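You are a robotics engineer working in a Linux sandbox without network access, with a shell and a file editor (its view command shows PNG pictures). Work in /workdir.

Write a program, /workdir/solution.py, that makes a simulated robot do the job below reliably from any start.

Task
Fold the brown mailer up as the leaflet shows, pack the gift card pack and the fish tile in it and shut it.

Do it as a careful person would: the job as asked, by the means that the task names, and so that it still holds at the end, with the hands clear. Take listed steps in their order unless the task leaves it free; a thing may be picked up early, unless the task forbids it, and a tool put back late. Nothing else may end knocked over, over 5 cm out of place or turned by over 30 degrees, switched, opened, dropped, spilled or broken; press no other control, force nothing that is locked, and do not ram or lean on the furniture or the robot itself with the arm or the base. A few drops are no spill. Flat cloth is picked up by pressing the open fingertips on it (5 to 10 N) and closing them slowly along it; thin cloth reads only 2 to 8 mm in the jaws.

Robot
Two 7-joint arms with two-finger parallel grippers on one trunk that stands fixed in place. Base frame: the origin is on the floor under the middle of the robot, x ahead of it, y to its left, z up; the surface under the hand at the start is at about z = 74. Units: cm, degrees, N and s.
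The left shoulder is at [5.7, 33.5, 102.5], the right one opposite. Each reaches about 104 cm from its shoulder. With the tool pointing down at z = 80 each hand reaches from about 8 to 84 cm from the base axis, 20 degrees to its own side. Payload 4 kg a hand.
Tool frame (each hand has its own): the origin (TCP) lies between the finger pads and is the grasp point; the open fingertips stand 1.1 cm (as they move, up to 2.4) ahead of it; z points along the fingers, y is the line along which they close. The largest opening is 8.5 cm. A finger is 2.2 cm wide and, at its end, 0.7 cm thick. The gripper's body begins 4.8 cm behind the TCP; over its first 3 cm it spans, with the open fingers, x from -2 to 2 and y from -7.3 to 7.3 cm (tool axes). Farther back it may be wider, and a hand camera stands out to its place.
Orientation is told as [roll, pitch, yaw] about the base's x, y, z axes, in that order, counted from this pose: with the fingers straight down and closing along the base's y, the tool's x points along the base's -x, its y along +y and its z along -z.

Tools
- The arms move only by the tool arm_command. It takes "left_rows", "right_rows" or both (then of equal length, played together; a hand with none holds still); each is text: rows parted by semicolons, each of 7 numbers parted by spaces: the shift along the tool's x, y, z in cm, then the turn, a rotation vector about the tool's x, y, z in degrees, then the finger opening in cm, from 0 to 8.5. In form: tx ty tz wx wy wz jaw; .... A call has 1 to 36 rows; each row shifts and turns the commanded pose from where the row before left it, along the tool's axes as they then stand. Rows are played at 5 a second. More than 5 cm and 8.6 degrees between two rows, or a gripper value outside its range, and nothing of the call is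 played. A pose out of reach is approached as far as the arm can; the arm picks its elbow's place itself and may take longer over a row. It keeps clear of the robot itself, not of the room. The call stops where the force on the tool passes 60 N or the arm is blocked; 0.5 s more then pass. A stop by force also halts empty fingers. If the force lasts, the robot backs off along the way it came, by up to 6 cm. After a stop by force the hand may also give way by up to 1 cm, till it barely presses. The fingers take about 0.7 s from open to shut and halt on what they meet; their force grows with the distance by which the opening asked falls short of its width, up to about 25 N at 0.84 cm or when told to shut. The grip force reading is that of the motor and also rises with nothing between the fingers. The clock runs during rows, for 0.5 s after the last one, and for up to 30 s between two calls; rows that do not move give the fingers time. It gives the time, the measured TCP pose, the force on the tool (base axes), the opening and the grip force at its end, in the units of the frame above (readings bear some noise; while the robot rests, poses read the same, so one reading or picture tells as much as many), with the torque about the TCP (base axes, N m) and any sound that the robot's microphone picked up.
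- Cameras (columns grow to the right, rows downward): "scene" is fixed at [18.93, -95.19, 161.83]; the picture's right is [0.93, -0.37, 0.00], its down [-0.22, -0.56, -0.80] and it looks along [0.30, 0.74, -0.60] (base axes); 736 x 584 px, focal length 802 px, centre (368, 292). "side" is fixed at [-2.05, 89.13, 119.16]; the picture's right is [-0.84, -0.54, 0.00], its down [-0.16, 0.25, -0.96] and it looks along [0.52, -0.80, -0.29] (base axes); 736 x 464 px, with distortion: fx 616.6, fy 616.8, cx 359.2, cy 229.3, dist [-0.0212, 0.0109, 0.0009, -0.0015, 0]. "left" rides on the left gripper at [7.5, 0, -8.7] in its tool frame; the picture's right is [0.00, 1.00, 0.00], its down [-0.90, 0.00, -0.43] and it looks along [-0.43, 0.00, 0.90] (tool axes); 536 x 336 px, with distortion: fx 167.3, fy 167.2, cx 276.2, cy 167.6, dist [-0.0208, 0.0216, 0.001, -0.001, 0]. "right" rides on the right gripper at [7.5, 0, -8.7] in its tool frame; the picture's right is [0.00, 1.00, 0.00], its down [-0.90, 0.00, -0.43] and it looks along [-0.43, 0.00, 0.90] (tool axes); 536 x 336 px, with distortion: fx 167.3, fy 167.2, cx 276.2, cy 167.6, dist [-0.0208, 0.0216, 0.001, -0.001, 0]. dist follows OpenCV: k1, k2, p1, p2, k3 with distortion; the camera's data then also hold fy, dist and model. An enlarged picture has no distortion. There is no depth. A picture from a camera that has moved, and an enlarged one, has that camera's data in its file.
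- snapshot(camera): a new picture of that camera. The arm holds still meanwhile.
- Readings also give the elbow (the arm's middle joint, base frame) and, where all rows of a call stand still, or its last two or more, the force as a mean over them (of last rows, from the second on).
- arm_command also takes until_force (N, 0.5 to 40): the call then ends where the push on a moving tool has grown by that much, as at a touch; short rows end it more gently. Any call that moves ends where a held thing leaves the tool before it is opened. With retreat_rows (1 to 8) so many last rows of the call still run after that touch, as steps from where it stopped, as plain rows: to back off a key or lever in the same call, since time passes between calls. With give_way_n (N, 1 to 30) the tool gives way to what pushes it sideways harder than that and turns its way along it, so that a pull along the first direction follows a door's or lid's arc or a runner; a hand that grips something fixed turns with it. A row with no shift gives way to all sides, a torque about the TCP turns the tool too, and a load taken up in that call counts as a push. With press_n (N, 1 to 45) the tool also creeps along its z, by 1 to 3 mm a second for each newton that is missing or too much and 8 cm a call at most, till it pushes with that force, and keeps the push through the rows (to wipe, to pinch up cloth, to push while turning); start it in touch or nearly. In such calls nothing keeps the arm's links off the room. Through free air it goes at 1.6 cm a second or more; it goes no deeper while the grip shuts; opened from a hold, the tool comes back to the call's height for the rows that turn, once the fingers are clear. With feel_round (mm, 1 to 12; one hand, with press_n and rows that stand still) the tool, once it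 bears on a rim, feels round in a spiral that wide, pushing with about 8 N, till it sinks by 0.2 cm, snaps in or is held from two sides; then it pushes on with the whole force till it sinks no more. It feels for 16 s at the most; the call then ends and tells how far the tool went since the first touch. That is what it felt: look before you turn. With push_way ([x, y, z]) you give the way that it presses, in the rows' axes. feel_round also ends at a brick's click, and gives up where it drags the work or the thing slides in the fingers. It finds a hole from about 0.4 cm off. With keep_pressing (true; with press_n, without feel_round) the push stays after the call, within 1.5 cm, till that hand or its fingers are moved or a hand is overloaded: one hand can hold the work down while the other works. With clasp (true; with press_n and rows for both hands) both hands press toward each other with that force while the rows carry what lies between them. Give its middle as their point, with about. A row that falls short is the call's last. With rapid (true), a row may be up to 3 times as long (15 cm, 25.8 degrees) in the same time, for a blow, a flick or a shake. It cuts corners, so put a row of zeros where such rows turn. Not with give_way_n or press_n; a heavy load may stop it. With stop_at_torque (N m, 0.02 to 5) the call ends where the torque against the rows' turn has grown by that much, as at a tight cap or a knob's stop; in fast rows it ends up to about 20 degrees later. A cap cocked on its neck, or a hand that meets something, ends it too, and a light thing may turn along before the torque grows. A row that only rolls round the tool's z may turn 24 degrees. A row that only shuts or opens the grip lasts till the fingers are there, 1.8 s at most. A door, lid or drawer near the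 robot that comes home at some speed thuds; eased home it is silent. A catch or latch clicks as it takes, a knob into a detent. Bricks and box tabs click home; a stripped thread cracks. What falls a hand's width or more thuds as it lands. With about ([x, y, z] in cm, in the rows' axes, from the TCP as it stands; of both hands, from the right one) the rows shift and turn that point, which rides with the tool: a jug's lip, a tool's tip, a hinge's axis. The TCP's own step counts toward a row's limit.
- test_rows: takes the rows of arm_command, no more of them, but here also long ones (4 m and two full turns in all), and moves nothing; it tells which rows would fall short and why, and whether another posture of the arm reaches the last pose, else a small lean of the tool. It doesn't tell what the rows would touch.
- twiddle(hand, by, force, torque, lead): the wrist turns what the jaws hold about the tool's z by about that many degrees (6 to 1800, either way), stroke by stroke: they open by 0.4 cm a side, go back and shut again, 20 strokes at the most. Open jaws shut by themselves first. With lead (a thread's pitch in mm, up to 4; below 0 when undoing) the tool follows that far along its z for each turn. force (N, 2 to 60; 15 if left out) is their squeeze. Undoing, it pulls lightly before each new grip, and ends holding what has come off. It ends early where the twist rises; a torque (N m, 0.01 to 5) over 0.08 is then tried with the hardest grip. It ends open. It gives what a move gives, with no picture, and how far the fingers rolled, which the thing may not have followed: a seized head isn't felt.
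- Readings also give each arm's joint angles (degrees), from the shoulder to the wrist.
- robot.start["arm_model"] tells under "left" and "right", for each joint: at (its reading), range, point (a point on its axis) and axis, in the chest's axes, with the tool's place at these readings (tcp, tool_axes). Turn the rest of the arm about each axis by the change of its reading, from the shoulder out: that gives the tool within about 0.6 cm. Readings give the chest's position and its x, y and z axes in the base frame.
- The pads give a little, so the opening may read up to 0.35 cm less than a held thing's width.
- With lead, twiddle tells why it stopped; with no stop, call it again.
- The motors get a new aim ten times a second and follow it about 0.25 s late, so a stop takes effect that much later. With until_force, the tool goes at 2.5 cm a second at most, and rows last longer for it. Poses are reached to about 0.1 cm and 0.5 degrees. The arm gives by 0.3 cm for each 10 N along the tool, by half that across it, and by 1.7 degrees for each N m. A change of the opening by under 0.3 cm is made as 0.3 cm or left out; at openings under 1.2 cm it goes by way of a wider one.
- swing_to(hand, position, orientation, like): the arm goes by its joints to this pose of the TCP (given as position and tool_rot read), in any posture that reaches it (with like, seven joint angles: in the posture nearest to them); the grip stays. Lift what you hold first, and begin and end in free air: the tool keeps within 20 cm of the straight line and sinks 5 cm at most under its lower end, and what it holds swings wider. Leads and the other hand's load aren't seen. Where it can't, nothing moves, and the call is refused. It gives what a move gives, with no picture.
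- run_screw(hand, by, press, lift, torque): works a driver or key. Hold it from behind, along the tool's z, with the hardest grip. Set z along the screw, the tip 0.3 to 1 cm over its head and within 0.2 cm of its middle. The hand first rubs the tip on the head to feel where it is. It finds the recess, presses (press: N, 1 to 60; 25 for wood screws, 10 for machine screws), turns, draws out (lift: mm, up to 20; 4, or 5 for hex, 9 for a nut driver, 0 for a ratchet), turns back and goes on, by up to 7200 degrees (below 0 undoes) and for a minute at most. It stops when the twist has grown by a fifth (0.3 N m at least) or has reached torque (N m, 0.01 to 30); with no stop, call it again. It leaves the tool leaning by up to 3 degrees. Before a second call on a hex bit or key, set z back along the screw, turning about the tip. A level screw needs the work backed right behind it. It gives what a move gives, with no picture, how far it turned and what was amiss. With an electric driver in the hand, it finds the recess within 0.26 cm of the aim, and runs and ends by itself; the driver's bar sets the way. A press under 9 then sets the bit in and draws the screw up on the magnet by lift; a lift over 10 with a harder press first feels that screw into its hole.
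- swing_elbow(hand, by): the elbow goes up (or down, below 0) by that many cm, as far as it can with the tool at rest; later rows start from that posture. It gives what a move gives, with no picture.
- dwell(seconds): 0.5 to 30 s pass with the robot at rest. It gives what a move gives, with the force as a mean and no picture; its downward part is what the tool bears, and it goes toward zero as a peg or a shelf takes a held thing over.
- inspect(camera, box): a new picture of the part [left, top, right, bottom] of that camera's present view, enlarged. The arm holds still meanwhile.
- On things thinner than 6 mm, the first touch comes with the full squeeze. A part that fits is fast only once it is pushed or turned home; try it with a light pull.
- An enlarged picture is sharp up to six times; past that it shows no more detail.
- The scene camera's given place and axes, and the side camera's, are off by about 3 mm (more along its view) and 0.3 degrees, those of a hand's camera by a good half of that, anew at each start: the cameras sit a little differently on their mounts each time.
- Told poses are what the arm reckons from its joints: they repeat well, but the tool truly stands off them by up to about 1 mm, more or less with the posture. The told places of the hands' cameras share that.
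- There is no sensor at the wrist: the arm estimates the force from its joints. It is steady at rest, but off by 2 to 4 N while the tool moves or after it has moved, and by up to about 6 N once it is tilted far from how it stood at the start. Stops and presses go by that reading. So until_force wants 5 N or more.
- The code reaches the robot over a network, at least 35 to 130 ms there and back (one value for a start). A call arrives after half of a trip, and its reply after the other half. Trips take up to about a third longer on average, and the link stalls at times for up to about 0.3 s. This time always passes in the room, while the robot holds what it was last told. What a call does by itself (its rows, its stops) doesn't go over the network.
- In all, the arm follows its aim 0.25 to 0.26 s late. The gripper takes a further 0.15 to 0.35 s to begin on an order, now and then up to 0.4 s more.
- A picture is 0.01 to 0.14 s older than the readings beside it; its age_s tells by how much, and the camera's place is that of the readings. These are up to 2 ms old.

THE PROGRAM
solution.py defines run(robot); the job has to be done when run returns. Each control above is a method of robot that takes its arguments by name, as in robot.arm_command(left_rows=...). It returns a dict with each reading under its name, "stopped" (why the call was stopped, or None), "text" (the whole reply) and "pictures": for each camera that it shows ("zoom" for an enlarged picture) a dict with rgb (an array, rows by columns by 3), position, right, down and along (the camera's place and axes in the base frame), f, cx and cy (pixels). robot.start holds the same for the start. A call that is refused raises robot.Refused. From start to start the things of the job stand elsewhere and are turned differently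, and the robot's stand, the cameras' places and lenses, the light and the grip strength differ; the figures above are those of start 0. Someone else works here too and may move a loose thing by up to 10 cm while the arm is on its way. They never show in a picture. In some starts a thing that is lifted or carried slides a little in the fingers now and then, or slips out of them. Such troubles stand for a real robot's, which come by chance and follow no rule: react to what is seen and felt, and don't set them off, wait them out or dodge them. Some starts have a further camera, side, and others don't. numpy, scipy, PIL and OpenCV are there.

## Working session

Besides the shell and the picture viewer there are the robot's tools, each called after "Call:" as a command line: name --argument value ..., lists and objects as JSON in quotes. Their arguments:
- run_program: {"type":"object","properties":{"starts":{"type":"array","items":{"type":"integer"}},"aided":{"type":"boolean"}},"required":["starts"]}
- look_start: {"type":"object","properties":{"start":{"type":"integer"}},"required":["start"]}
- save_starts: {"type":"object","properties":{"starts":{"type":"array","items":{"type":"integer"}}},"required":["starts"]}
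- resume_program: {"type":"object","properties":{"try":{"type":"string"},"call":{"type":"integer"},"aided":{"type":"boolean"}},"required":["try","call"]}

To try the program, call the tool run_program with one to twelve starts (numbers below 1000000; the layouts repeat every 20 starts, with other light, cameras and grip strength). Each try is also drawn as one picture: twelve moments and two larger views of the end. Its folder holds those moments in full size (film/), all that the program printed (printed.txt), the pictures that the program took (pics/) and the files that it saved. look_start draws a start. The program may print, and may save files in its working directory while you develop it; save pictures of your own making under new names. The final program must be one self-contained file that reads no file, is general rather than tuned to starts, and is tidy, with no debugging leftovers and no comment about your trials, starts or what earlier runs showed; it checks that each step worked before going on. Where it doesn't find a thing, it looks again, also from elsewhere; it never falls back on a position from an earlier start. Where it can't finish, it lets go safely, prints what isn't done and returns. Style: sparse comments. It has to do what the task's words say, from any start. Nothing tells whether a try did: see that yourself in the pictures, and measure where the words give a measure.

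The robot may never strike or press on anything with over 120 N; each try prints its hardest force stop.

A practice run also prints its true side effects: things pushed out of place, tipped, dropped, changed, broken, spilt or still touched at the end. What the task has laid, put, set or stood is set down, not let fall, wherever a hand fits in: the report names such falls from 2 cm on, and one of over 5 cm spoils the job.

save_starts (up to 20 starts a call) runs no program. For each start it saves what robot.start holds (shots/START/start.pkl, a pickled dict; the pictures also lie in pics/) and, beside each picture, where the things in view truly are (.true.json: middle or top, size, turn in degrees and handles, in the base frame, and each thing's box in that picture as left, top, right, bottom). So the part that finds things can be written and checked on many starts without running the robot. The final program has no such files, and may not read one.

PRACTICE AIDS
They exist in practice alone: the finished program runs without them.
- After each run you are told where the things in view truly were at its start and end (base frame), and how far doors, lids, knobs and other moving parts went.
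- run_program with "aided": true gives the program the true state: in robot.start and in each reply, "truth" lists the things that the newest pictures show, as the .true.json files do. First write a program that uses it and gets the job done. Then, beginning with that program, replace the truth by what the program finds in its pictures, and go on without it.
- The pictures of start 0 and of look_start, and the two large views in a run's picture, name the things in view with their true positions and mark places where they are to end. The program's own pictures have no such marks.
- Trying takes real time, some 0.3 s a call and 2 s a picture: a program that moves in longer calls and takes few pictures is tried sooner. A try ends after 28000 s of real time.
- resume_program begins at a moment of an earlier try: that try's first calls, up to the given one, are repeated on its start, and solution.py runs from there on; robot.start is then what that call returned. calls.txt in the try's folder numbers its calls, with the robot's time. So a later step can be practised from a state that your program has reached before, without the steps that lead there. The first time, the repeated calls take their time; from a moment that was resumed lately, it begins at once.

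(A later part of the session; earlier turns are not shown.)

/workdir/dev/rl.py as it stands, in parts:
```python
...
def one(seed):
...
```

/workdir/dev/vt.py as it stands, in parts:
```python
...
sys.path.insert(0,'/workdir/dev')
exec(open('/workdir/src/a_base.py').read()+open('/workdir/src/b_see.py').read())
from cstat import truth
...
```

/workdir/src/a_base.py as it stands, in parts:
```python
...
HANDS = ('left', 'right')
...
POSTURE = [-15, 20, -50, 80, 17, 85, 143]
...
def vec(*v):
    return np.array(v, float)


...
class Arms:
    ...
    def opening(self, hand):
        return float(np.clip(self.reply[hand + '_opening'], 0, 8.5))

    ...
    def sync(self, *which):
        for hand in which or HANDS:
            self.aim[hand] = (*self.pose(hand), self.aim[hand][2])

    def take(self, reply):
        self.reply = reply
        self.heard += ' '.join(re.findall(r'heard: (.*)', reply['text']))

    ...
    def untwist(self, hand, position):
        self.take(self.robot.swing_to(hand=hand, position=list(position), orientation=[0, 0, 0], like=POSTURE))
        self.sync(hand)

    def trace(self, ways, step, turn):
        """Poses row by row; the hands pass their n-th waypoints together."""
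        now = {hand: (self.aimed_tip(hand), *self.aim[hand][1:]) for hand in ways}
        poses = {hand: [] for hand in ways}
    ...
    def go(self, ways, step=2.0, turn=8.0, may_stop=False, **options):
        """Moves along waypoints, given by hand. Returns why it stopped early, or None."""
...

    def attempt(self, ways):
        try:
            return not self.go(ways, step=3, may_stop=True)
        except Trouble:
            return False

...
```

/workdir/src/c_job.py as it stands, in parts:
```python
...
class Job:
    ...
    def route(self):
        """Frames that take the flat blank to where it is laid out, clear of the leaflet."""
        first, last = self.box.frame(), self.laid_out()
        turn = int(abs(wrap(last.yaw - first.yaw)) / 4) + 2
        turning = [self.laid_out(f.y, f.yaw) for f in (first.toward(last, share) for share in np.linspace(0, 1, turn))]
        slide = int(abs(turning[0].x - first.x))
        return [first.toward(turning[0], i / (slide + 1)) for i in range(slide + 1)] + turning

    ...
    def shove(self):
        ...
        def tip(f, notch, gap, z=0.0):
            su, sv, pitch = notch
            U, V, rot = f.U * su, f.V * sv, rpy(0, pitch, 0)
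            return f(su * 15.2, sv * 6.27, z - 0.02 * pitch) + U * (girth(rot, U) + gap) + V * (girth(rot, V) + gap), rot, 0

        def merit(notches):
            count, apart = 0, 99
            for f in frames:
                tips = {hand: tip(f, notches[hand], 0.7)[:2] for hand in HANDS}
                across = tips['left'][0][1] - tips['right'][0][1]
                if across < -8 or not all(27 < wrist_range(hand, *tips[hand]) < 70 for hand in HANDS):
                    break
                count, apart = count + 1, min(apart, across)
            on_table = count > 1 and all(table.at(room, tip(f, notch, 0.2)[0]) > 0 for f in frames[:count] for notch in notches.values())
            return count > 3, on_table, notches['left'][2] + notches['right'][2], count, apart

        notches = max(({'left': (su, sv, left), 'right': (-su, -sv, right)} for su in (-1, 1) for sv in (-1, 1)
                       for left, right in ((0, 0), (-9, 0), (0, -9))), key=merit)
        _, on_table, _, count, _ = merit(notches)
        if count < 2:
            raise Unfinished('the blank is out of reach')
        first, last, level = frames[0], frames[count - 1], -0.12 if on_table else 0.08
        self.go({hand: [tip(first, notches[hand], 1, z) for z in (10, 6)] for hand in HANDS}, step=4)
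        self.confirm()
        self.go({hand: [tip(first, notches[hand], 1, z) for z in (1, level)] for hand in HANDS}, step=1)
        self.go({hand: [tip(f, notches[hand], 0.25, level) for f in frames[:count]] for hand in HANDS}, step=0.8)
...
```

```bash
cd /workdir && sed -n 421,900p src/c_job.py; cat src/d_run.py; cat dev/b.py
```

```text
        self.go({'right': [flap(angle) for angle in range(5, 96, 5)]})
        arms.attempt({'right': [flap(100), flap(105)]})
        arms.wait(3)
        self.go({'right': [flap(angle) for angle in range(95, 62, -5)]})
        self.go({'right': [flap(65, 2, 3), flap(65, 7.5, 3)]})
        self.go({'right': [(f(0, v, z), behind(lean, side), 0) for v, z, lean, side in (
            (22, 25, 0, 10), (24, 20, 10, 20), (23, 9, 20, 25), (19, 7, 30, 25), (15, 6, 38, 20), (11, 4.5, 46, 12), (9, 4, 48, 10))]})
        aim = 140
        self.go({'right': [wall(angle) for angle in np.linspace(70, aim, 13)]})
        for _ in range(5):
            _, v, z = f.local(arms.tip('right'))
            lack = 145 - np.degrees(np.arctan2(z - 0.15, v - 6.15)) - 3.3
            if lack < 1.5:
                break
            aim += min(8, lack * 1.3)
            self.go({'right': wall(aim)}, step=0.3)
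        arms.wait(5)
        self.go({'right': [wall(angle) for angle in np.linspace(aim, 75, 9)]})
        self.box.state.update({'back': 80, 'lid': -25, 'tuck': 22, ('back ear', -1): -13, ('back ear', 1): -13})
        self.go({'right': [(f(0, 11, 3), behind(48), 0), (f(24, 11, 3.5), behind(48), 0)]})
        self.go({'left': [(f(0, -0.3, 14), on_base, 0), (f(-22, -2, 22), DOWN, 0)],
                 'right': [(f(26, 8, 12), behind(20), 0), (f(26, 2, 22), DOWN, 0)]}, step=3)

    def by_front_wall(self, hand, goal, aside):
        """Pinches the front wall, leaning aside, takes the mailer to the goal and keeps hold. Returns the way off it."""
        f, s = self.box.frame(), SIDE[hand]

        def grip(f, r, jaw, angle=90):
            c, n = cs(angle)
            return f(s * aside * (0.21 + r * 0.018), -6.15 - r * c, 0.15 + r * n), f.lean(s * aside, 0, f.V * s), jaw

        self.go({hand: [grip(f, 16, 3, 87), grip(f, 9, 3, 87)]}, step=3)
        self.confirm()
        self.go({hand: [grip(f, 2.4, 3, 87), grip(f, 2.4, 0.7)]})
        self.arms.pinch(hand)
        self.go({hand: [grip(f.toward(goal, share), 2.4, 0) for share in np.linspace(0, 1, 6)]}, step=1.5)
        self.box.put(goal)
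        return [grip(goal, 2.4, 3), grip(goal, 14, 3), (goal(s * 22, -6, 20), None, 0)]

    def bring_to(self, goal):
        hand, other = hands(wrist_range('right', self.box.frame()(0, -6.15, 2)) - 31)
        y = -SIDE[other] * (max(-SIDE[other] * goal.y, -SIDE[other] * self.box['y']) + 28)
        self.go({other: (vec(44, y, self.z + 28), rpy(0, 0, -SIDE[other] * 30), 0)}, step=4)
        self.go({hand: self.by_front_wall(hand, goal, 0)})

    def fold_ears(self, s):
        hand, other = hands(s)
        f = self.box.frame()
        self.go({hand: (f(s * 22, -4, 16), f.lean(s * 35, 0, f.V * s), 0)}, step=3)
        way_off = self.by_front_wall(other, f, 20)
        for e, ear, hinge, lean in ((-1, 'front ear', 6.26, 8), (1, 'back ear', 6.7, -12)):
            rot = f.lean(s * 35, lean, f.V * s + f.U * (0.2 + 0.2 * e))

            def at(angle, r=4.2):
                c, n = cs(angle)
                return f(s * (9.5 + r * c + 0.8 * n), e * (hinge - r * n + 0.8 * c), 3.2), rot, 0

            self.go({hand: [(f(s * 20, e * 10.7, 4.2), rot, 0), at(-35, 6.5), *map(at, np.linspace(-35, 145, 20))]})
            self.arms.wait(5)
            self.go({hand: [*map(at, np.linspace(145, 60, 5)), (f(s * 20, e * 2, 4.2), rot, 0)]})
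            self.box.state[ear, s] = 85
        self.go({hand: (f(s * 22, -4, 18), rot, 0), other: way_off})

    def fold_side(self, s):
        """Takes up the side where it stands: flat, half raised, or rolled but not yet locked."""
        arms, f, outer = self.arms, self.box.frame(), self.box['outer', s]
        hand, other = hands(s)
        holder, level = f.lean(-s * 15, 0, f.V * s - f.U), f.lean(0, 0, -f.U)
        self.go({other: [(f(-s * 12, -2, 18), holder, 0), (f(-s * 4, 0, 10), holder, 0)],
                 hand: [(f(s * 22, -2, 16), level, 4), (f(s * 22, 0, 8 if outer < 25 else 16), level, 4)]}, step=3)
        self.confirm()
        arms.hold_down(other, f(-s * 4, 0, 0), holder, 36 if outer < 25 else 26)
        if outer < 25:
            self.raise_side(s)
        if not self.locked and outer < 75:
            self.right_back_wall(other)
        if outer < 75:
            self.roll_side(s)
        else:
            self.go({hand: [(f(s * 9.4, 2.5, 10), level, 3), (f(s * 9.4, 2.5, 2.6), level, 3)]})
        self.press_ridge(s)
        self.go({hand: [(f(s * 9.4, -2, 10), None, None), (f(s * 18, -2, 18), level, 0)]})
        if arms.opening(other) > 0.12:
            arms.jaws(other, 3)
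        self.go({other: [(arms.tip(other) + Z * 9, None, None), (f(-s * 20, -2, 18), None, 0)]})

    def raise_side(self, s):
        """Turns the inner wall up and draws the outer wall up after it."""
        f, hand = self.box.frame(), hands(s)[0]
        self.turn_up(hand, f(s * 16.62, 0, 0), s * f.U, 5.83, -f.U, jaw=4, depth=2.4)
        self.arms.ease(26)
        self.go({hand: [(f(s * (9.83 + 6.79 * c), 0, 1.65 + 6.79 * n), None, 0) for c, n in map(cs, np.linspace(10, 91, 16))]})
        self.arms.wait(3)
        self.box.state.update({('outer', s): 47, ('inner', s): 25})
        self.go({hand: [(None, None, 3), (f(s * 11, 0, 15.5), None, 3), (f(s * 25, 0, 17), f.lean(s * 20, 0, -f.U), 3)]})

    def right_back_wall(self, hand):
        """Holds the back wall upright by one ear; leaning either way, it would jam the side that is rolled in."""
        arms, f, s = self.arms, self.box.frame(), SIDE[hand]
        level = f.lean(0, 0, -f.U)
        self.go({hand: [(arms.tip(hand) + Z * 8.5, None, 0), (f(s * 10, 2, 9), level, 4.5), (f(s * 10, 2.3, 2.8), level, 4.5),
                        (f(s * 9.5, 2.3, 2.8), level, 0.7)]}, step=1.5)
        idle = arms.lift_force(hand)
        arms.pinch(hand)
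        self.go({hand: (f(s * 9.5, 1.9, 1.7), f.lean(0, -10, -f.U), 0)}, step=0.3)
        arms.bear(hand, 15, idle)
        self.go({hand: (arms.tip(hand) + Z * 0.25 + f.V * 0.1, None, None)})

    def roll_side(self, s):
        """One finger holds the outer wall up while the other rolls the inner wall over it and down."""
        f, hand = self.box.frame(), hands(s)[0]

        def jaws(u_in, z_in, u_out, z_out):
            tilt = np.degrees(np.arctan2(z_in - z_out, u_out - u_in))
            return f(s * (u_in + u_out) / 2, 2.5, (z_in + z_out) / 2), f.lean(s * tilt, 0, -f.U), np.hypot(u_out - u_in, z_in - z_out)

        self.go({hand: [jaws(24, 12, 28, 7.5), jaws(18.5, 8.5, 22.5, 4)]})
        self.go({hand: [jaws(15.5, 8.5, 19.5, 4), jaws(12.5, 9, 16.5, 4.5), jaws(9.5, 9.3, 13.5, 4.8)]}, step=1)
        self.go({hand: [jaws(7.8, 9, 11.5, 4.3), jaws(6.6, 8.4, 10.2, 3.6)]}, step=0.7)
        self.go({hand: [jaws(9.2 - 3.9 * cs(a)[0], 6.3 - 3.9 * cs(a)[1], 10, np.interp(a, (-30, 0, 45, 90), (3.6, 3.3, 2.5, 2.4)))
                        for a in np.linspace(-25, 78, 22)]})
        self.go({hand: [jaws(8.55, 2.6, 10.05, 2.6)] * 3})

    def press_ridge(self, s):
        """Tilted astride the wall, the palm comes down on the ridge and presses the tabs into their slots."""
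        arms, f, (hand, other) = self.arms, self.box.frame(), hands(s)
        self.go({hand: (f(s * 9.4, 2.8, 2.8), f.lean(0, -35, -f.U), 1.5)}, step=1, turn=5)
        arms.jaws(hand, 0.9)
        arms.heard, idle = '', arms.lift_force(hand)
        self.go({hand: (f(s * 9.4, 2.8, 1.3), None, None)}, step=0.3, may_stop=True)
        for force in (20, 30, 38, 15, 38, 44, 15, 44):
            arms.bear(hand, force, idle)
            arms.wait(1)
            if 'click' in arms.heard:
                break
            if force >= 30 and 0.12 < arms.opening(other) < 1:
                arms.jaws(other, 3)
        arms.bear(hand, 42, idle)
        arms.wait(4)
        self.go({hand: (arms.tip(hand) + Z * 0.6, None, None)}, may_stop=True)
        arms.jaws(hand, 2.5)
        self.box.state.update(locked_angles(s))
        if 'click' in arms.heard:
            self.locked.add(s)

    @staticmethod
    def lid_axes(f, lean):
        """For a lid that leans back by this angle: a point on it, the way up along it and its inward normal."""
        c, s = cs(lean)
        along, inward = f.V * s + Z * c, Z * s - f.V * c
        return (lambda u, l, d=0: f(u, 6.15, 6.23) + along * l + inward * d), along, inward

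    def lid_lean(self):
        return 90 - self.box['back'] - self.box['lid']

    def fold_wing(self, s):
        f, rest = self.box.frame(), self.lid_lean()
        hand, other = hands(s)
        out = f.U * s
        on, along, inward = self.lid_axes(f, 22)
        holder = axes(out * cs(20)[1] - along * cs(20)[0], inward * s)

        def grip(lean, l, jaw, d=0):
            return self.lid_axes(f, lean)[0](s * (0.5 - (l - 10.5) * 0.36), l, d), holder, jaw

        def push(angle, r=4.0):
            (c, n), (ct, st) = cs(angle), cs(np.interp(angle, (40, 130), (0, 38)))
            return (on(s * (8.7 + r * c + 0.8 * n), 7.2, r * n - 0.8 * c),
                    axes(-(unit(along + out) * ct + inward * st), -inward * s), 0)

        self.go({other: [(f(-s * 12, 8, 28), holder, 5), grip(rest, 19, 5, 1.5)],
                 hand: (f(s * 24, 4, 20), f.lean(s * 35, 0, f.V * s), 0)}, step=2.5)
        self.confirm()
        self.go({other: [grip(rest, 11, 5, 0.8), grip(rest, 10.5, 2), grip(rest, 10.5, 0.7)]}, step=1.5)
        self.arms.pinch(other)
        self.go({other: grip(22, 10.5, 0)}, step=1)
        self.go({hand: [push(-25, 8), *map(push, np.linspace(-25, 160, 30))]})
        self.arms.wait(5)
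        self.go({hand: [*map(push, np.linspace(160, 70, 6)), (f(s * 22, 4, 18), None, 0)]})
        self.box.state['wing', s] = 94
        self.go({other: [grip(22, 10.5, 3), grip(22, 19, 3, 1), (f(-s * 18, 6, 28), f.lean(-s * 20, 0, -f.V * s), 0)]})

    def fold_tuck(self):
        """Bends the flap over in the pinch; the light mailer rocks back on its edge for that."""
        f, rest = self.box.frame(), self.lid_lean()
        first, rock = min(self.box['tuck'], 50) - rest, max(0, 50 - rest)

        def grip(tilt, angle, r, jaw):
            v, z = 11.97 * cs(rest)[1] - 0.15, 6.23 + 11.97 * cs(rest)[0]
            (c, s), (ca, sa) = cs(tilt), cs(angle)
            way = Z * ca - f.V * sa
            return f(0, 6.3 + v * c + z * s, z * c - v * s) + way * r, axes(-way, f.V * ca + Z * sa), jaw

        self.go({'left': (f(-28, 0, 28), DOWN, 0), 'right': [(f(10, 8, 30), f.lean(0, 0, f.V), 4), grip(0, first + 10, 10, 4)]}, step=3)
        self.confirm()
        self.go({'right': [grip(0, first, 2.5, 4), grip(0, first, 2.3, 0.7)]})
        self.arms.pinch('right')
        self.go({'right': [grip(rock * t, first + (65 - first) * t, 2.3, 0) for t in np.linspace(0, 1, 11)]})
        self.arms.wait(5)
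        last = 68 - rest
        self.go({'right': [grip(rock * (1 - t), 65 + (last - 65) * t, 2.3, 0) for t in np.linspace(0, 1, 5)]})
        self.box.state['tuck'] = 67
        self.go({'right': [grip(0, last, 2.3, 3), grip(0, last, 10, 3), (f(16, -2, 28), DOWN, 0)]})

    def lower_lid(self):
        """Brings the lid over, wings first, until its crease keeps it half shut."""
        f, rest = self.box.frame(), self.lid_lean()
        U, V = f.U, f.V
        low, high = axes(-(U * 0.7 + V * 0.35 + Z * 0.62), -U), axes(-(U * 0.5 + V * 0.25 + Z * 0.8), -U)
        holder = axes(V * 0.42 + U * 0.25 - Z * 0.91, -U)

        def push(angle, l=7, u=4.5, rot=low, gap=0.15):
            on, _, inward = self.lid_axes(f, -angle)
            return touch(on(u, l, -gap), rot, inward)

        self.go({'left': [(f(-10, -5, 20), DOWN, 0), (f(-3, -6.4, 13), holder, 0)],
                 'right': [(f(22, 8, 18), low, 0), push(-rest - 15, u=16, gap=1)]}, step=3)
        self.confirm()
        self.go({'right': push(-rest - 15, gap=1)}, step=3)
        self.arms.hold_down('left', f(-3, -6.4, 6.4), holder, 22)
        self.go({'right': [*map(push, np.linspace(-rest - 15, 10, 10)), push(20, 8, 3), push(30, 9, 1.5, high), push(40, 9.5, 0, high)]})
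        self.arms.wait(3)
        self.go({'left': [(f(-3, -6.5, 7), None, 0), (f(-3, -8, 7.2), None, 0), (f(-6, -11, 8), f.lean(-10, -10, -U), 0),
                          (f(-18, -10, 10), DOWN, 0), (f(-22, -4, 18), DOWN, 0)]})
        self.go({'right': [push(angle, l, 0, high) for angle, l in ((45, 8.5), (50, 7), (55, 6), (62, 6), (70, 6), (76, 6))]})
        self.arms.wait(5)
        self.box.state['lid'] = 42
        self.go({'right': [*(push(angle, 6, 0, high) for angle in (60, 45, 30)), (f(8, 8, 20), high, 0)]})

    def shut(self):
        """One hand straddles the lid's crease and presses the lid down, the other steers the flap in."""
        f = self.box.frame()
        U, V = f.U, f.V
        steer = axes(U * 0.3 + V * 0.3 - Z, -U)

        def straddle(tilt, above=0):
            c, s = cs(tilt)
            closing, up = V * c - Z * s, Z * c + V * s
            return f(0, 6.4, 5.4) - closing * 2.5 + up * above, axes(-(up * cs(25)[0] + U * cs(25)[1]), closing), 5

        def flap(lid, angle, r):
            (on, along, inward), (c, s) = self.lid_axes(f, -lid), cs(angle)
            way = inward * c - along * s
            return touch(on(0, 11.97 + r * c, r * s) - way * 0.15, steer, way)

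        self.go({'right': [(f(8, 8, 22), straddle(30)[1], 5), straddle(40, 7)],
                 'left': [(f(-13, -7, 20), DOWN, 0), (f(-1, -11.5, 17), steer, 0)]}, step=3)
        self.confirm()
        self.go({'right': [straddle(42, 3), straddle(43)]}, step=0.6)
        self.go({'left': [flap(55, angle, 4.3) for angle in (35, *range(45, 121, 5))]})
        for tilt, lid, angle, r in ((38, 61, 119, 4.3), (34.5, 65, 117, 4.1), (31, 69, 114, 3.6), (27.5, 73, 110, 2.9)):
            self.go({'right': straddle(tilt), 'left': flap(lid, angle, r)}, step=0.5)
        self.go({'left': [(f(-1, -9, 9), None, 0), (f(-22, -6, 20), DOWN, 0)]})
        self.go({'right': straddle(13)}, turn=3)
        self.arms.wait(3)
        self.box.state.update(lid=90, tuck=89)
        self.go({'right': [straddle(13, 5), (f(0, -3.5, 9), f.lean(20, 0, V), 0), (f(0, -3.5, 7.5), None, 0)]})
        self.go({'right': (f(0, -3.5, 6.4), None, 0)}, step=0.3)
        self.arms.wait(5)
        self.go({'right': [(f(2, -3.5, 12), None, 0), (f(20, -2, 22), DOWN, 0)]})

    # The course of the job

    def withdraw(self):
        """Lets go, backs both hands off along their fingers and raises them, pointing down."""
        arms = self.arms
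        arms.holding = None
        arms.sync()

        def upright(hand):
            return axes(-Z, arms.pose(hand)[1][:, 1])

        for move in (lambda hand: (arms.tip(hand) + Z * 0.2, None, min(8, max(3, arms.opening(hand) + 1.2))),
                     lambda hand: (arms.tip(hand) - arms.pose(hand)[1][:, 2] * 8, None, None),
                     lambda hand: (arms.tip(hand) + vec(0, -SIDE[hand] * 3, 5), upright(hand), None),
                     lambda hand: (vec(*arms.tip(hand)[:2] - SIDE[hand] * vec(0, 7), self.z + 28), None, None)):
            for hand in HANDS:
                arms.attempt({hand: move(hand)})

    def achieve(self, what, act, measure, done, tries=4):
        for _ in range(tries):
            if done():
                return
            try:
                act()
            except Trouble as trouble:
                print('%s: %s' % (what, trouble))
                self.withdraw()
            measure()
        if not done():
            raise Unfinished(what + ' did not succeed')

    def place(self, goal, free=None):
        self.achieve('moving the mailer', lambda: self.bring_to(goal), lambda: self.look(free),
                     lambda: self.box.frame().near(goal, 2.5, 7))

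    def fold(self, what, act, wanted, free=None, at=None, also=lambda: True):
        """Folds until the hinges are measured within their wanted ranges."""
        free = {**dict.fromkeys(wanted, FOLD), **(free or {})}

        def act_in_place():
            if at:
                self.place(at, free)
            act()

        self.achieve(what, act_in_place, lambda: self.look(free),
                     lambda: also() and all(low <= self.box[hinge] <= high for hinge, (low, high) in wanted.items()))

    def set_aside(self, item, done):
        self.achieve('setting the %s aside' % item.name, lambda: self.park(item), lambda: self.look_at(item, self.hand_for(item)), done)

    def clear_the_table(self):
        for item in self.items.values():
            self.set_aside(item, lambda: self.is_clear(item))

    def lay_out(self):
        self.look()
        self.achieve('laying the blank out', lambda: (self.clear_the_table(), self.shove()), self.look,
                     lambda: self.box.frame().near(self.laid_out(np.clip(self.box['y'], 0, 4)), 1.2, 3.5), tries=6)
        self.clear_the_table()

    def steps(self):
        middle, lid = self.middle(), {'lid': LID, 'tuck': TUCK}
        walls = {'front': WALL, 'back': WALL, **lid}
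        yield 'laying the blank out', lambda what: self.lay_out()
        yield 'the front wall', lambda what: self.fold(what, self.fold_front, {'front': (70, 110)})
        yield 'the back wall', lambda what: self.fold(what, self.fold_back, {'back': (70, 110)}, lid, self.drawn_in())
        for s, side in ((-1, 'left'), (1, 'right')):
            yield 'the %s ears' % side, lambda what, s=s: self.fold(
                what, lambda: self.fold_ears(s), {('front ear', s): (25, 130), ('back ear', s): (25, 130)}, walls, middle)
        for s, side in ((1, 'right'), (-1, 'left')):
            yield 'the %s side' % side, lambda what, s=s: self.fold(
                what, lambda: self.fold_side(s), {('outer', s): (78, 102)}, {('ridge', s): FOLD, ('inner', s): FOLD, **walls},
                middle, lambda: s in self.locked)
        for s, side in ((1, 'right'), (-1, 'left')):
            yield 'the %s wing' % side, lambda what, s=s: self.fold(what, lambda: self.fold_wing(s), {('wing', s): (78, 120)}, lid, middle)
        yield 'the tuck flap', lambda what: self.fold(what, self.fold_tuck, {'tuck': (50, 110)}, lid, middle)
        for item in self.items.values():
            yield 'packing the ' + item.name, lambda what, item=item: self.achieve(
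                what, lambda: self.pack(item), lambda: self.look_inside(item), lambda: item.name in self.slots, tries=6)
        yield 'lowering the lid', lambda what: self.fold(what, self.lower_lid, {'lid': (25, 100)}, lid, middle)
        yield 'shutting the lid', lambda what: self.achieve(
            what, self.shut, lambda: self.look_across(lid), lambda: self.box['lid'] > 81 and self.box['tuck'] > 73, tries=3)


def run(robot):
    job = Job(robot)
    left = ['looking the table over', 'all that follows']
    try:
        job.start()
        steps = list(job.steps())
        for i, (what, step) in enumerate(steps):
            left = [name for name, _ in steps[i:]]
            step(what)
        print('The mailer is folded, packed and shut.')
    except (Trouble, Unfinished, robot.Refused) as reason:
        job.withdraw()
        print('Stopped: %s. Not done: %s.' % (reason, ', '.join(left)))
import sys,glob,pickle
# b.py [last] [run step]
src=''.join(open(f).read() for f in sorted(glob.glob('/workdir/src/[a-d]_*.py')))
if sys.argv[1:]==['final']: open('/workdir/solution.py','w').write(src); sys.exit()
last=int(sys.argv[1]) if len(sys.argv)>1 else 99; res=None
if len(sys.argv)>3:
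    r=sys.argv[2].split('_'); d=glob.glob('/workdir/runs/%03d_*%s'%(int(r[0]),''.join(r[1:])))[0]; res=open(d+'/st%02d.pkl'%int(sys.argv[3]),'rb').read(); print(d.split('/')[-1],'call',pickle.loads(res)['n'])
    import zlib,base64; res='__import__("zlib").decompress(__import__("base64").b64decode(%r))'%base64.b64encode(zlib.compress(res))
open('/workdir/solution.py','w').write(src+open('/workdir/dev/dbg.py').read()+'\nLAST=%d\nRESUME=%s\n'%(last,res))
```

```bash
cd /workdir && sed -i 's/            return count > 3, on_table, notches/            return min(count, 4), on_table, notches/' src/c_job.py && grep -n "min(count, 4)" src/c_job.py && cat dev/rl.py && cat dev/dbg.py && python3 dev/b.py 99 && time python3 dev/rl.py 1500 | tail -20
```

```text
342:            return min(count, 4), on_table, notches['left'][2] + notches['right'][2], count, apart
import sys; A=sys.argv[1:]; sys.argv=['x']; exec(open('/workdir/dev/mock.py').read().split("if __name__")[0])
from collections import Counter
from multiprocessing import Pool
tabs=[pickle.load(open(f,'rb'))['table'] for f in sorted(glob.glob('/workdir/runs/07[346]_*/st01.pkl'))]
def one(seed):
    rng=np.random.default_rng(seed); m,J=job(); T=J.table; T.__dict__.update(tabs[rng.integers(len(tabs))])
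    room=T.room(T.top); lf=T.room(~T.leaflet)
    for _ in range(999):
        yaw=rng.uniform(-180,180) if rng.random()<.6 else rng.uniform(-125,-60); f=Frame(0,0,yaw,74); c=vec(T.edge+rng.uniform(20,29),rng.uniform(-12,14),74)-f.V*8.7
        J.box.put(Frame(c[0],c[1],yaw,74))
        if T.at(room,J.box.corners()).min()>0.1 and J.box.corners()[:,0].max()<T.foot-1: break
    else: return ['nolayout']
    free=T.room(~T.cover(J.box.parts())); cy=(c+f.V*8.7)[1]
    for it,s in zip(J.items.values(),(-1,1)):
        for _ in range(999):
            it.put(Frame(T.edge+rng.uniform(17,49),cy+s*rng.uniform(15,40),rng.uniform(-180,180),74))
            if T.at(free,it.corners()).min()>1.5 and T.at(lf,it.corners()).min()>3 and T.at(room,it.corners()).min()>2 and abs(it['y'])<48 and np.hypot(it['x'],it['y'])<79: break
    desc='e%.0f f%.0f '%(T.edge,T.foot)+' '.join('(%.0f %.0f %.0f)'%(t['x'],t['y'],t['yaw']) for t in (J.box,*J.items.values()))
    J.fit=lambda *a,**k:True; J.view=lambda *a,**k:None; out=[]
    def inside(item): J.slots[item.name]=SIDE[J.hand_for(item)] if J.packed else J.slots.pop(item.name,None); J.packed or J.slots.pop(item.name)
    J.look_inside=inside; pk=J.pack
    def pack(item): J.packed=False; pk(item); J.packed=True
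    J.pack=pack; n=Counter()
    for nm in('park','shove','bring_to'):
        def w(*a,fn=getattr(J,nm),nm=nm): n[nm]+=1; return fn(*a)
        setattr(J,nm,w)
    globals()['print']=lambda s:out.append(s)
    def flags():
        for k,v in m.seen.items():
            v=np.array(v); lo,hi=v.min(0),v.max(0)
            out.extend('%s:%d %s'%(k[0],k[1],t) for t,c in (('near',lo[0]<26.5),('far',hi[0]>72.5),('j6',hi[2]>116)) if c)
        m.seen={}
    try:
        S=list(J.steps()); S[0][1](S[0][0]); flags()
        J.box.put(J.middle()); J.box.state.update({**locked_angles(1),**locked_angles(-1),'lid':-25,'tuck':66,('wing',1):94,('wing',-1):94}); J.locked={1,-1}
        for what,st in S[10:12]: st(what); flags()
    except (Trouble,Unfinished) as e: out.append('FAIL '+str(e))
    if n['park']>3 or n['shove']>3: out.append('many')
    return [(o,seed,desc) for o in dict.fromkeys(out)]
cv2.setNumThreads(1)
if __name__=='__main__':
    R=sum(Pool(2).map(one,range(int(A[0]))),[]); C=Counter(r[0] for r in R)
    for k,c in C.most_common(): sys.stdout.write('%d %s | %s\n'%(c,k,' ; '.join('%d %s'%r[1:] for r in R if r[0]==k)[:130]))


# ---- development harness ----
import pickle, sys, os, traceback, time
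from PIL import Image
np.set_printoptions(precision=2, suppress=True, linewidth=200)
_L=open('log.txt','w')
def log(*a): _L.write(' '.join(map(str,a))+'\n'); _L.flush()
def print_(*a): log('PRINT',*a); print(*a)
NM={'front':'front wall','back':'back wall','lid':'lid','tuck':'tuck flap'}
for s_,w_ in ((-1,'left'),(1,'right')):
    NM.update({('front ear',s_):w_+' front ear',('back ear',s_):w_+' back ear',('outer',s_):w_+' outer wall',('ridge',s_):w_+' wall top',('inner',s_):w_+' inner wall',('wing',s_):w_+' lid wing'})
def short(k): return k if isinstance(k,str) else ''.join(w[0] for w in k[0].split())+'LR'[k[1]>0]
class Spy:
    def __init__(s,robot,n0=0):
        s.r=robot; s.start=robot.start; s.Refused=robot.Refused; s.n=n0; s.T={}; s.last=robot.start; s.note(robot.start); s.prev=''
    def note(s,r):
        for t in r.get('truth',[]): s.T[t['name'].replace('brown mailer ','')]=dict(t,n=s.n)
    def pose(s):
        m=s.T.get('brown mailer')
        if not m: return None
        yaw=m['yaw']; a,b=s.T.get('left outer wall'),s.T.get('right outer wall')
        if a and b and a['n']==b['n']==m['n']:
            d=np.array(b['pivot'])-a['pivot']; y2=np.degrees(np.arctan2(d[1],d[0])); yaw=yaw+np.clip(wrap(y2-yaw),-.5,.5)
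        return (*m['centre'][:2],yaw)
    def __getattr__(s,name):
        def call(**kw):
            r=getattr(s.r,name)(**kw); s.n+=1; s.note(r)
            if name in ('inspect','snapshot'): return r
            s.last=r
            fr=sys._getframe(1)
            while fr.f_code.co_name in ('go','jaws','wait','take','pinch','<lambda>','untwist','attempt','carry','keep_down'): fr=fr.f_back
            hs=[h for h in HANDS if h+'_rows' in kw or kw.get('hand')==h]
            def tip(h): return np.array(r[h+'_position'])+rpy(*r[h+'_tool_rot'])[:,2]*ahead(np.clip(r[h+'_opening'],0,8.5))
            p=s.pose(); tr=''
            if p:
                tr='%.1f %.1f %.1f'%p+(' tilt%d'%s.T['brown mailer']['tilt'] if s.T['brown mailer']['tilt'] else '')
                now={short(k):round(s.T[v]['now']) for k,v in NM.items() if v in s.T}
                old=getattr(s,'old',{}); tr+=''.join(' %s=%d'%(k,v) for k,v in now.items() if abs(v-old.get(k,0))>=2); s.old={k:(v if abs(v-old.get(k,0))>=2 else old.get(k,0)) for k,v in now.items()}
                for k in ITEMS:
                    if k in s.T:
                        c=tuple(s.T[k]['centre']); o=s.__dict__.setdefault('io',{})
                        if k in o and np.abs(np.subtract(c,o[k])).max()>.25: tr+=' %s%s/%d%s'%(k[:4],c,s.T[k]['yaw'],'T%d'%s.T[k]['tilt'] if s.T[k].get('tilt') else '')
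                        o[k]=c
            extra=[l[:150] for l in r['text'].split('\n') if not l.startswith(('time_s','left_','right_','chest','left joints','right joints','stopped','stops so far'))]
            log('#%d %s:%d'%(s.n,fr.f_code.co_name,fr.f_lineno),' '.join('%s(%.1f %.1f %.2f)F(%.0f %.0f %.0f)%s'%(h[0],*tip(h),*r[h+'_wrist_force'],'o%.2f'%r[h+'_opening'] if r[h+'_opening']>.05 else '') for h in hs),'STOP '+re.sub(r'stopped in row |the force on the tool |[(]the readings.*|; the commanded.*','',str(r['stopped']))[:90] if r['stopped'] else '',extra or '','|',tr)
            for h in hs:
                j=r[h+'_joint angles']
                if j[5]<12 or abs(j[6])>170 or j[3]>140: log('   J',h,[round(x) for x in j])
            if 'out of reach' in r['text']: log('   joints',r['left_joint angles'],r['right_joint angles'])
            return r
        return call
Spy.old={}
_fit=Job.fit; _misfit=Fit.misfit; MIS=[]
def misfit(s,state):
    m=_misfit(s,state); MIS.append((m,dict(state))); return m
Fit.misfit=misfit
def draw(thing,views,state,name):
    ims=[]
    for v in views[:2]:
        im=v.rgb.copy()
        for p in thing.parts(state): cv2.polylines(im,[cv2.convexHull((v.project(p)*16).astype(np.int32))],True,(0,255,255),1,cv2.LINE_AA,4)
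        ims.append(im)
    Image.fromarray(np.hstack(ims)).save(name+'.jpg',quality=88)
_vi=View.__init__
def vi(s,picture,height): _vi(s,picture,height); s.rgb=picture['rgb']; s.pic=picture
View.__init__=vi
def err(spy,thing,st):
    if thing.name in ITEMS:
        t=spy.T.get(thing.name); return 'err %.2f %.2f %.1f'%(st['x']-t['centre'][0],st['y']-t['centre'][1],wrap(st['yaw']-t['yaw'],180)) if t else ''
    p=spy.pose(); return 'err %.2f %.2f %.1f'%(st['x']-p[0],st['y']-p[1],wrap(st['yaw']-p[2])) if p else ''
def fit(s,thing,views,free=None,search=False):
    MIS.clear(); st0=dict(thing.state); t0=time.process_time(); ok=_fit(s,thing,views,free,search); spy=s.robot
    st=MIS[-1][1] if MIS else thing.state
    log('FIT@%d'%spy.n,thing.name[:6],'ok' if ok else 'BAD','m',' '.join('%.2f'%m for m,_ in MIS),'(%.1f %.1f %.1f)'%(st['x'],st['y'],st['yaw']),err(spy,thing,st),' '.join('%s=%.0f/%s'%(short(k),st[k],'%.0f'%spy.T[NM[k]]['now'] if NM[k] in spy.T else '?') for k in (free or {})))
    draw(thing,views,st,'f%03d'%spy.n)
    pickle.dump(dict(name=thing.name,st0=st0,free=free,search=search,pics=[{k:v_ for k,v_ in v.pic.items()} for v in views],T=spy.T,pose=spy.pose(),z=s.z),open('f%03d_%s.pkl'%(spy.n,thing.name[:4]),'wb'))
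    return ok
Job.fit=fit
def confirm(s,*a,**k):
    got=[]; mf=Fit.misfit
    def m(f,st): r=mf(f,st); got.append((f,r)); return r
    Fit.misfit=m
    try: return _confirm(s,*a,**k)
    finally:
        Fit.misfit=mf
        if got:
            f,r=got[-1]; log('CONF@%d'%s.robot.n,'m %.2f'%r,err(s.robot,s.box,s.box.state)); draw(s.box,f.views,s.box.state,'c%03d'%s.robot.n)
            pickle.dump(dict(st=dict(s.box.state),pics=[v.pic for v in f.views],T=s.robot.T,pose=s.robot.pose(),z=s.z),open('c%03d.pkl'%s.robot.n,'wb'))
_confirm=Job.is_in_place; Job.is_in_place=confirm
def save(job,i):
    pickle.dump(dict(box=job.box.state,items={k:v.state for k,v in job.items.items()},z=job.z,table=job.table.__dict__,slots=job.slots,mounts=job.mounts,n=job.robot.n,i=i,
        extra={k:v for k,v in job.__dict__.items() if k not in('doubted','robot','arms','go','box','items','table','z','slots','mounts')}),open('st%02d.pkl'%i,'wb'))
def run(robot):
    import builtins
    globals()['print']=lambda *a:(log('PRINT',*a),builtins.print(*a))
    first=0
    try:
        if RESUME:
            d=pickle.loads(RESUME); spy=Spy(robot,d['n']); job=Job.__new__(Job); job.robot=spy; job.arms=Arms(spy); job.go=job.arms.go
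            job.z=d['z']; job.table=Table.__new__(Table); job.table.__dict__.update(d['table']); job.slots=d['slots']; job.mounts=d['mounts']; job.locked=set(); job.doubted=None; job.__dict__.update(d['extra'])
            job.box=Thing('mailer'); job.box.state=d['box']; job.items={k:Thing(k,**v) for k,v in d['items'].items()}; first=d['i']
        else:
            spy=Spy(robot); job=Job(spy); job.start(); log('TABLE z %.2f edge %.1f foot %.1f'%(job.z,job.table.edge,job.table.foot))
            t=job.table; Image.fromarray((np.dstack([t.leaflet*255,t.top*120+t.open*100,job.in_the_way()*200])[::-1,::-1]).astype('u1')).save('table.png')
        for i,(what,step) in enumerate(job.steps()):
            if i<first: continue
            save(job,i); log('STEP',i,what,'call',spy.n,'t=%.0f'%spy.last['time_s'])
            if i>LAST: break
            step(what)
        else: log('DONE t=%.0f'%spy.last['time_s'])
    except Exception as e:
        log('ABORT',repr(e)[:200],spy.last['left_joint angles'],spy.last['right_joint angles'])
        if not isinstance(e,(Trouble,Unfinished)): log(traceback.format_exc()[-900:])
DROPS={}
_carry=Job.carry
def carry(s,hand,item,way,step=2.5):
    if DROPS.get(item.name) and isinstance(way,list) and len(way)==3 and way[0][0][2]>s.z+8 and way[2][0][2]>s.z+7:
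        u=DROPS[item.name].pop(0); f=s.box.frame(); sd=SIDE[hand]
        s.go({hand:[way[0],(f(sd*u,-0.7,8.6),None,None)]},step=2.5); s.arms.jaws(hand,7); s.arms.wait(1.5)
        t=s.robot.T[item.name]; log('PRINT DROP',item.name,u,f.local(np.array(t['centre'])),wrap(t['yaw']-f.yaw,180),t.get('tilt'))
        raise Trouble('dropped')
    return _carry(s,hand,item,way,step)
Job.carry=carry
2 take_up:792 far | 399 e30 f80 (46 13 -88) (74 -4 10) (65 39 -77) ; 745 e30 f83 (47 9 -63) (77 -10 22) (51 41 39)
2 take_up:793 far | 399 e30 f80 (46 13 -88) (74 -4 10) (65 39 -77) ; 745 e30 f83 (47 9 -63) (77 -10 22) (51 41 39)
1 take_up:795 far | 745 e30 f83 (47 9 -63) (77 -10 22) (51 41 39)
1 take_up:796 far | 745 e30 f83 (47 9 -63) (77 -10 22) (51 41 39)
1 carry:804 far | 745 e30 f83 (47 9 -63) (77 -10 22) (51 41 39)
1 FAIL the blank is out of reach | 1240 e20 f71 (34 -0 -88) (51 -26 -41) (68 40 -84)
real	1m22.716s
user	2m43.063s
sys	0m0.990s
```

```bash
cd /workdir && cat > /tmp/t1.py <<'E'
import sys; sys.argv=['x','1']
src=open('/workdir/dev/rl.py').read().split("cv2.setNumThreads(1)")[0]
exec(src)
_s=Job.shove
def sh(J):
    fr=J.route(); sys.stdout.write('shove %s -> %s n%d\n'%([round(v,1) for v in (J.box['x'],J.box['y'],J.box['yaw'])],[round(v,1) for v in (fr[-1].x,fr[-1].y,fr[-1].yaw)],len(fr)))
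    return _s(J)
Job.shove=sh
sys.stdout.write(str(one(1240)))
E
python3 /tmp/t1.py
```

```text
shove [np.float64(33.6), np.float64(-0.3), -88.3] -> [np.float64(39.8), np.float64(2.0), np.float64(-90.0)] n8
[('FAIL the blank is out of reach', 1240, 'e20 f71 (34 -0 -88) (51 -26 -41) (68 40 -84)')]
```

```bash
cd /workdir && python3 - <<'E'
p='src/c_job.py'; s=open(p).read()
s=s.replace("z - 0.02 * pitch)","z + 0.02 * abs(pitch))")
s=s.replace("return min(count, 4), on_table, notches['left'][2] + notches['right'][2], count, apart","return min(count, 4), on_table, notches['left'][2] == notches['right'][2], count, apart")
s=s.replace("for left, right in ((0, 0), (-9, 0), (0, -9))), key=merit)","for left, right in ((0, 0), (-9, 0), (0, -9), (9, 0), (0, 9))), key=merit)")
open(p,'w').write(s)
E
python3 dev/b.py 99 && python3 /tmp/t1.py; sed -n 1,60p dev/mock.py; ls runs | tail -12
```

```text
shove [np.float64(33.6), np.float64(-0.3), -88.3] -> [np.float64(39.8), np.float64(2.0), np.float64(-90.0)] n8
[]import sys,pickle,glob
src=''.join(open(f).read() for f in sorted(glob.glob('/workdir/src/[a-c]_*.py')))
exec(compile(src,'sol','exec'))
def metrics(hand,p,R):
    w=p-31.0*R[:,2]-SHOULDER[hand]; d=np.linalg.norm(w); el=np.degrees(np.arcsin(w[2]/d)); az=np.arctan2(w[1],w[0])
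    A=np.degrees(np.arccos(np.clip((42.08**2+d*d-31.43**2)/(2*42.08*d),-1,1))); j2=90-el-A
    h=vec(np.cos(az),np.sin(az),0); e=42.08*(h*cs(j2)[1]+Z*cs(j2)[0]); fa=unit(w-e)
    n=np.cross(Z,h); j6=np.degrees(np.arccos(np.clip(fa@R[:,2],-1,1)))*np.sign(np.cross(fa,R[:,2])@n)
    return d,j2,j6
class Mock:
    def __init__(s):
        st=pickle.load(open('/workdir/shots/101/start.pkl','rb')); s.start=st; s.P={h:[vec(46,-SIDE[h]*20,104),DOWN,0] for h in HANDS}; s.start=dict(st,**s.reply()); s.seen={}
    def reply(s):
        r={'text':'heard: click','stopped':None}
        for h,(p,R,j) in s.P.items():
            r[h+'_position']=list(p); r[h+'_tool_rot']=list(Rotation.from_matrix(R@np.diag([-1.,1,-1])).as_euler('xyz',degrees=True)); r[h+'_opening']=max(j,.3) if j<4.4 or j>4.6 else 5.45; r[h+'_wrist_force']=[0,0,0]; r[h+'_joint angles']=[-15,20,-50,80,17,85,143]
        return r
    def dwell(s,**k): return s.reply()
    def arm_command(s,**k):
        fr=sys._getframe(1)
        while fr.f_code.co_name in ('go','jaws','pinch','hold_down'): fr=fr.f_back
        for h in HANDS:
            for row in k.get(h+'_rows','').split(';'):
                if not row: continue
                v=np.array(row.split(),float); p,R,j=s.P[h]; s.P[h]=[p+R@v[:3],R@turned(v[3:6]),v[6]]
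                s.seen.setdefault((fr.f_code.co_name,fr.f_lineno,h),[]).append(metrics(h,*s.P[h][:2]))
        return s.reply()
    def report(s,tag):
        for k,v in s.seen.items():
            v=np.array(v); lo,hi=v.min(0),v.max(0)
            bad=[t for t,c in (('near%.0f'%lo[0],lo[0]<29),('far%.0f'%hi[0],hi[0]>70),('j2=%.0f'%lo[1],lo[1]<6),('j6=%.0f'%lo[2],lo[2]<5),('j6=%.0f'%hi[2],hi[2]>110)) if c]
            if bad: print(tag,*k,*bad)
        s.seen={}
def job(edge=26,foot=72.5):
    m=Mock(); J=Job(m); J.is_in_place=lambda *a:True; J.arms.bear=lambda *a:None
    J.table=Table.__new__(Table); J.table.__dict__.update(pickle.load(open('/workdir/runs/063_start101/st01.pkl','rb'))['table']); J.table.edge=edge; J.table.foot=foot
    return m,J
if __name__=='__main__':
    m,J=job(*map(float,sys.argv[1:3])); dx=float(sys.argv[3]) if len(sys.argv)>3 else 0
    def do(tag,fn,*a): J.stand_by(); fn(*a); J.stand_by(); m.report(tag)
    J.box.put(J.laid_out()); do('front',J.fold_front); do('back',J.fold_back); do('bring',J.bring_to,J.middle())
    f=J.middle(); J.box.put(Frame(f.x+dx,f.y,f.yaw,74)); J.box.state.update(lid=-23,back=80)
    for s in (-1,1): do('ears%d'%s,J.fold_ears,s)
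    for s in (1,-1): do('side%d'%s,J.fold_side,s)
    for s in (1,-1): do('wing%d'%s,J.fold_wing,s)
    do('tuck',J.fold_tuck); do('lower',J.lower_lid); do('shut',J.shut)
074_start111
075_start110
076_start112
076_start113
076_start114
076_start116
076_start117
076_start119
077_start117
078_start117
079_start117
080_start117
```

```bash
cd /workdir && python3 - <<'E'
p='src/a_base.py'; s=open(p).read()
s=s.replace("""        self.take(self.robot.swing_to(hand=hand, position=list(position), orientation=[0, 0, 0], like=POSTURE))
        self.sync(hand)
""","""        try:
            self.take(self.robot.swing_to(hand=hand, position=list(position), orientation=[0, 0, 0], like=POSTURE))
        except self.robot.Refused as reason:
            print('The %s arm keeps its posture: %s' % (hand, reason))
        self.sync(hand)
""")
s=s.replace("""    def attempt(self, ways):
        try:
            return not self.go(ways, step=3, may_stop=True)
""","""    def attempt(self, ways, step=3, **options):
        try:
            return not self.go(ways, step, may_stop=True, **options)
""")
open(p,'w').write(s)
p='src/c_job.py'; s=open(p).read()
s=s.replace('''        """Lets go, backs both hands off along their fingers and raises them, pointing down."""
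        arms = self.arms
        arms.holding = None
        arms.sync()
''','''        """Lowers what is carried, lets go, backs both hands off along their fingers and raises them, pointing down."""
        arms = self.arms
        arms.holding = None
        arms.sync()
        for hand in HANDS:
            if arms.opening(hand) > max(4.8, arms.aim[hand][2] + 0.4):
                arms.attempt({hand: (vec(*arms.tip(hand)[:2], self.z + 0.7), None, None)}, 0.4, until_force=8)
''')
open(p,'w').write(s)
E
python3 dev/b.py 99; cat dev/sum.sh
```

```text
#!/bin/sh
# short summary of the last k runs
for d in $(ls -d /workdir/runs/* | sort -t/ -k4 -n | tail -${1:-1}); do echo == $(basename $d) $(grep TABLE $d/log.txt); grep -E "^(STEP|PRINT|ABORT|DONE|FIT.*BAD|Trace|  File|[A-Za-z]*Error)|passed its limit|click|out of reach" $d/log.txt | grep -v "withdraw" | sed -E 's/^#([0-9]+).*F\([^ ]* [^ ]* ([^)]*)\).*click.*/STEP c\1:\2N x x/; s/^#([0-9]+) press.*click.*/STEP c\1 x x/' | cut -c1-${2:-150} | awk '/^STEP c/{s=s" "$2;next}/^STEP/{s=s" "$2"@"$(NF-1);next}{if(s)print "S"s; s=""; print}END{if(s)print "S"s}' | head -${3:-14}; done
```

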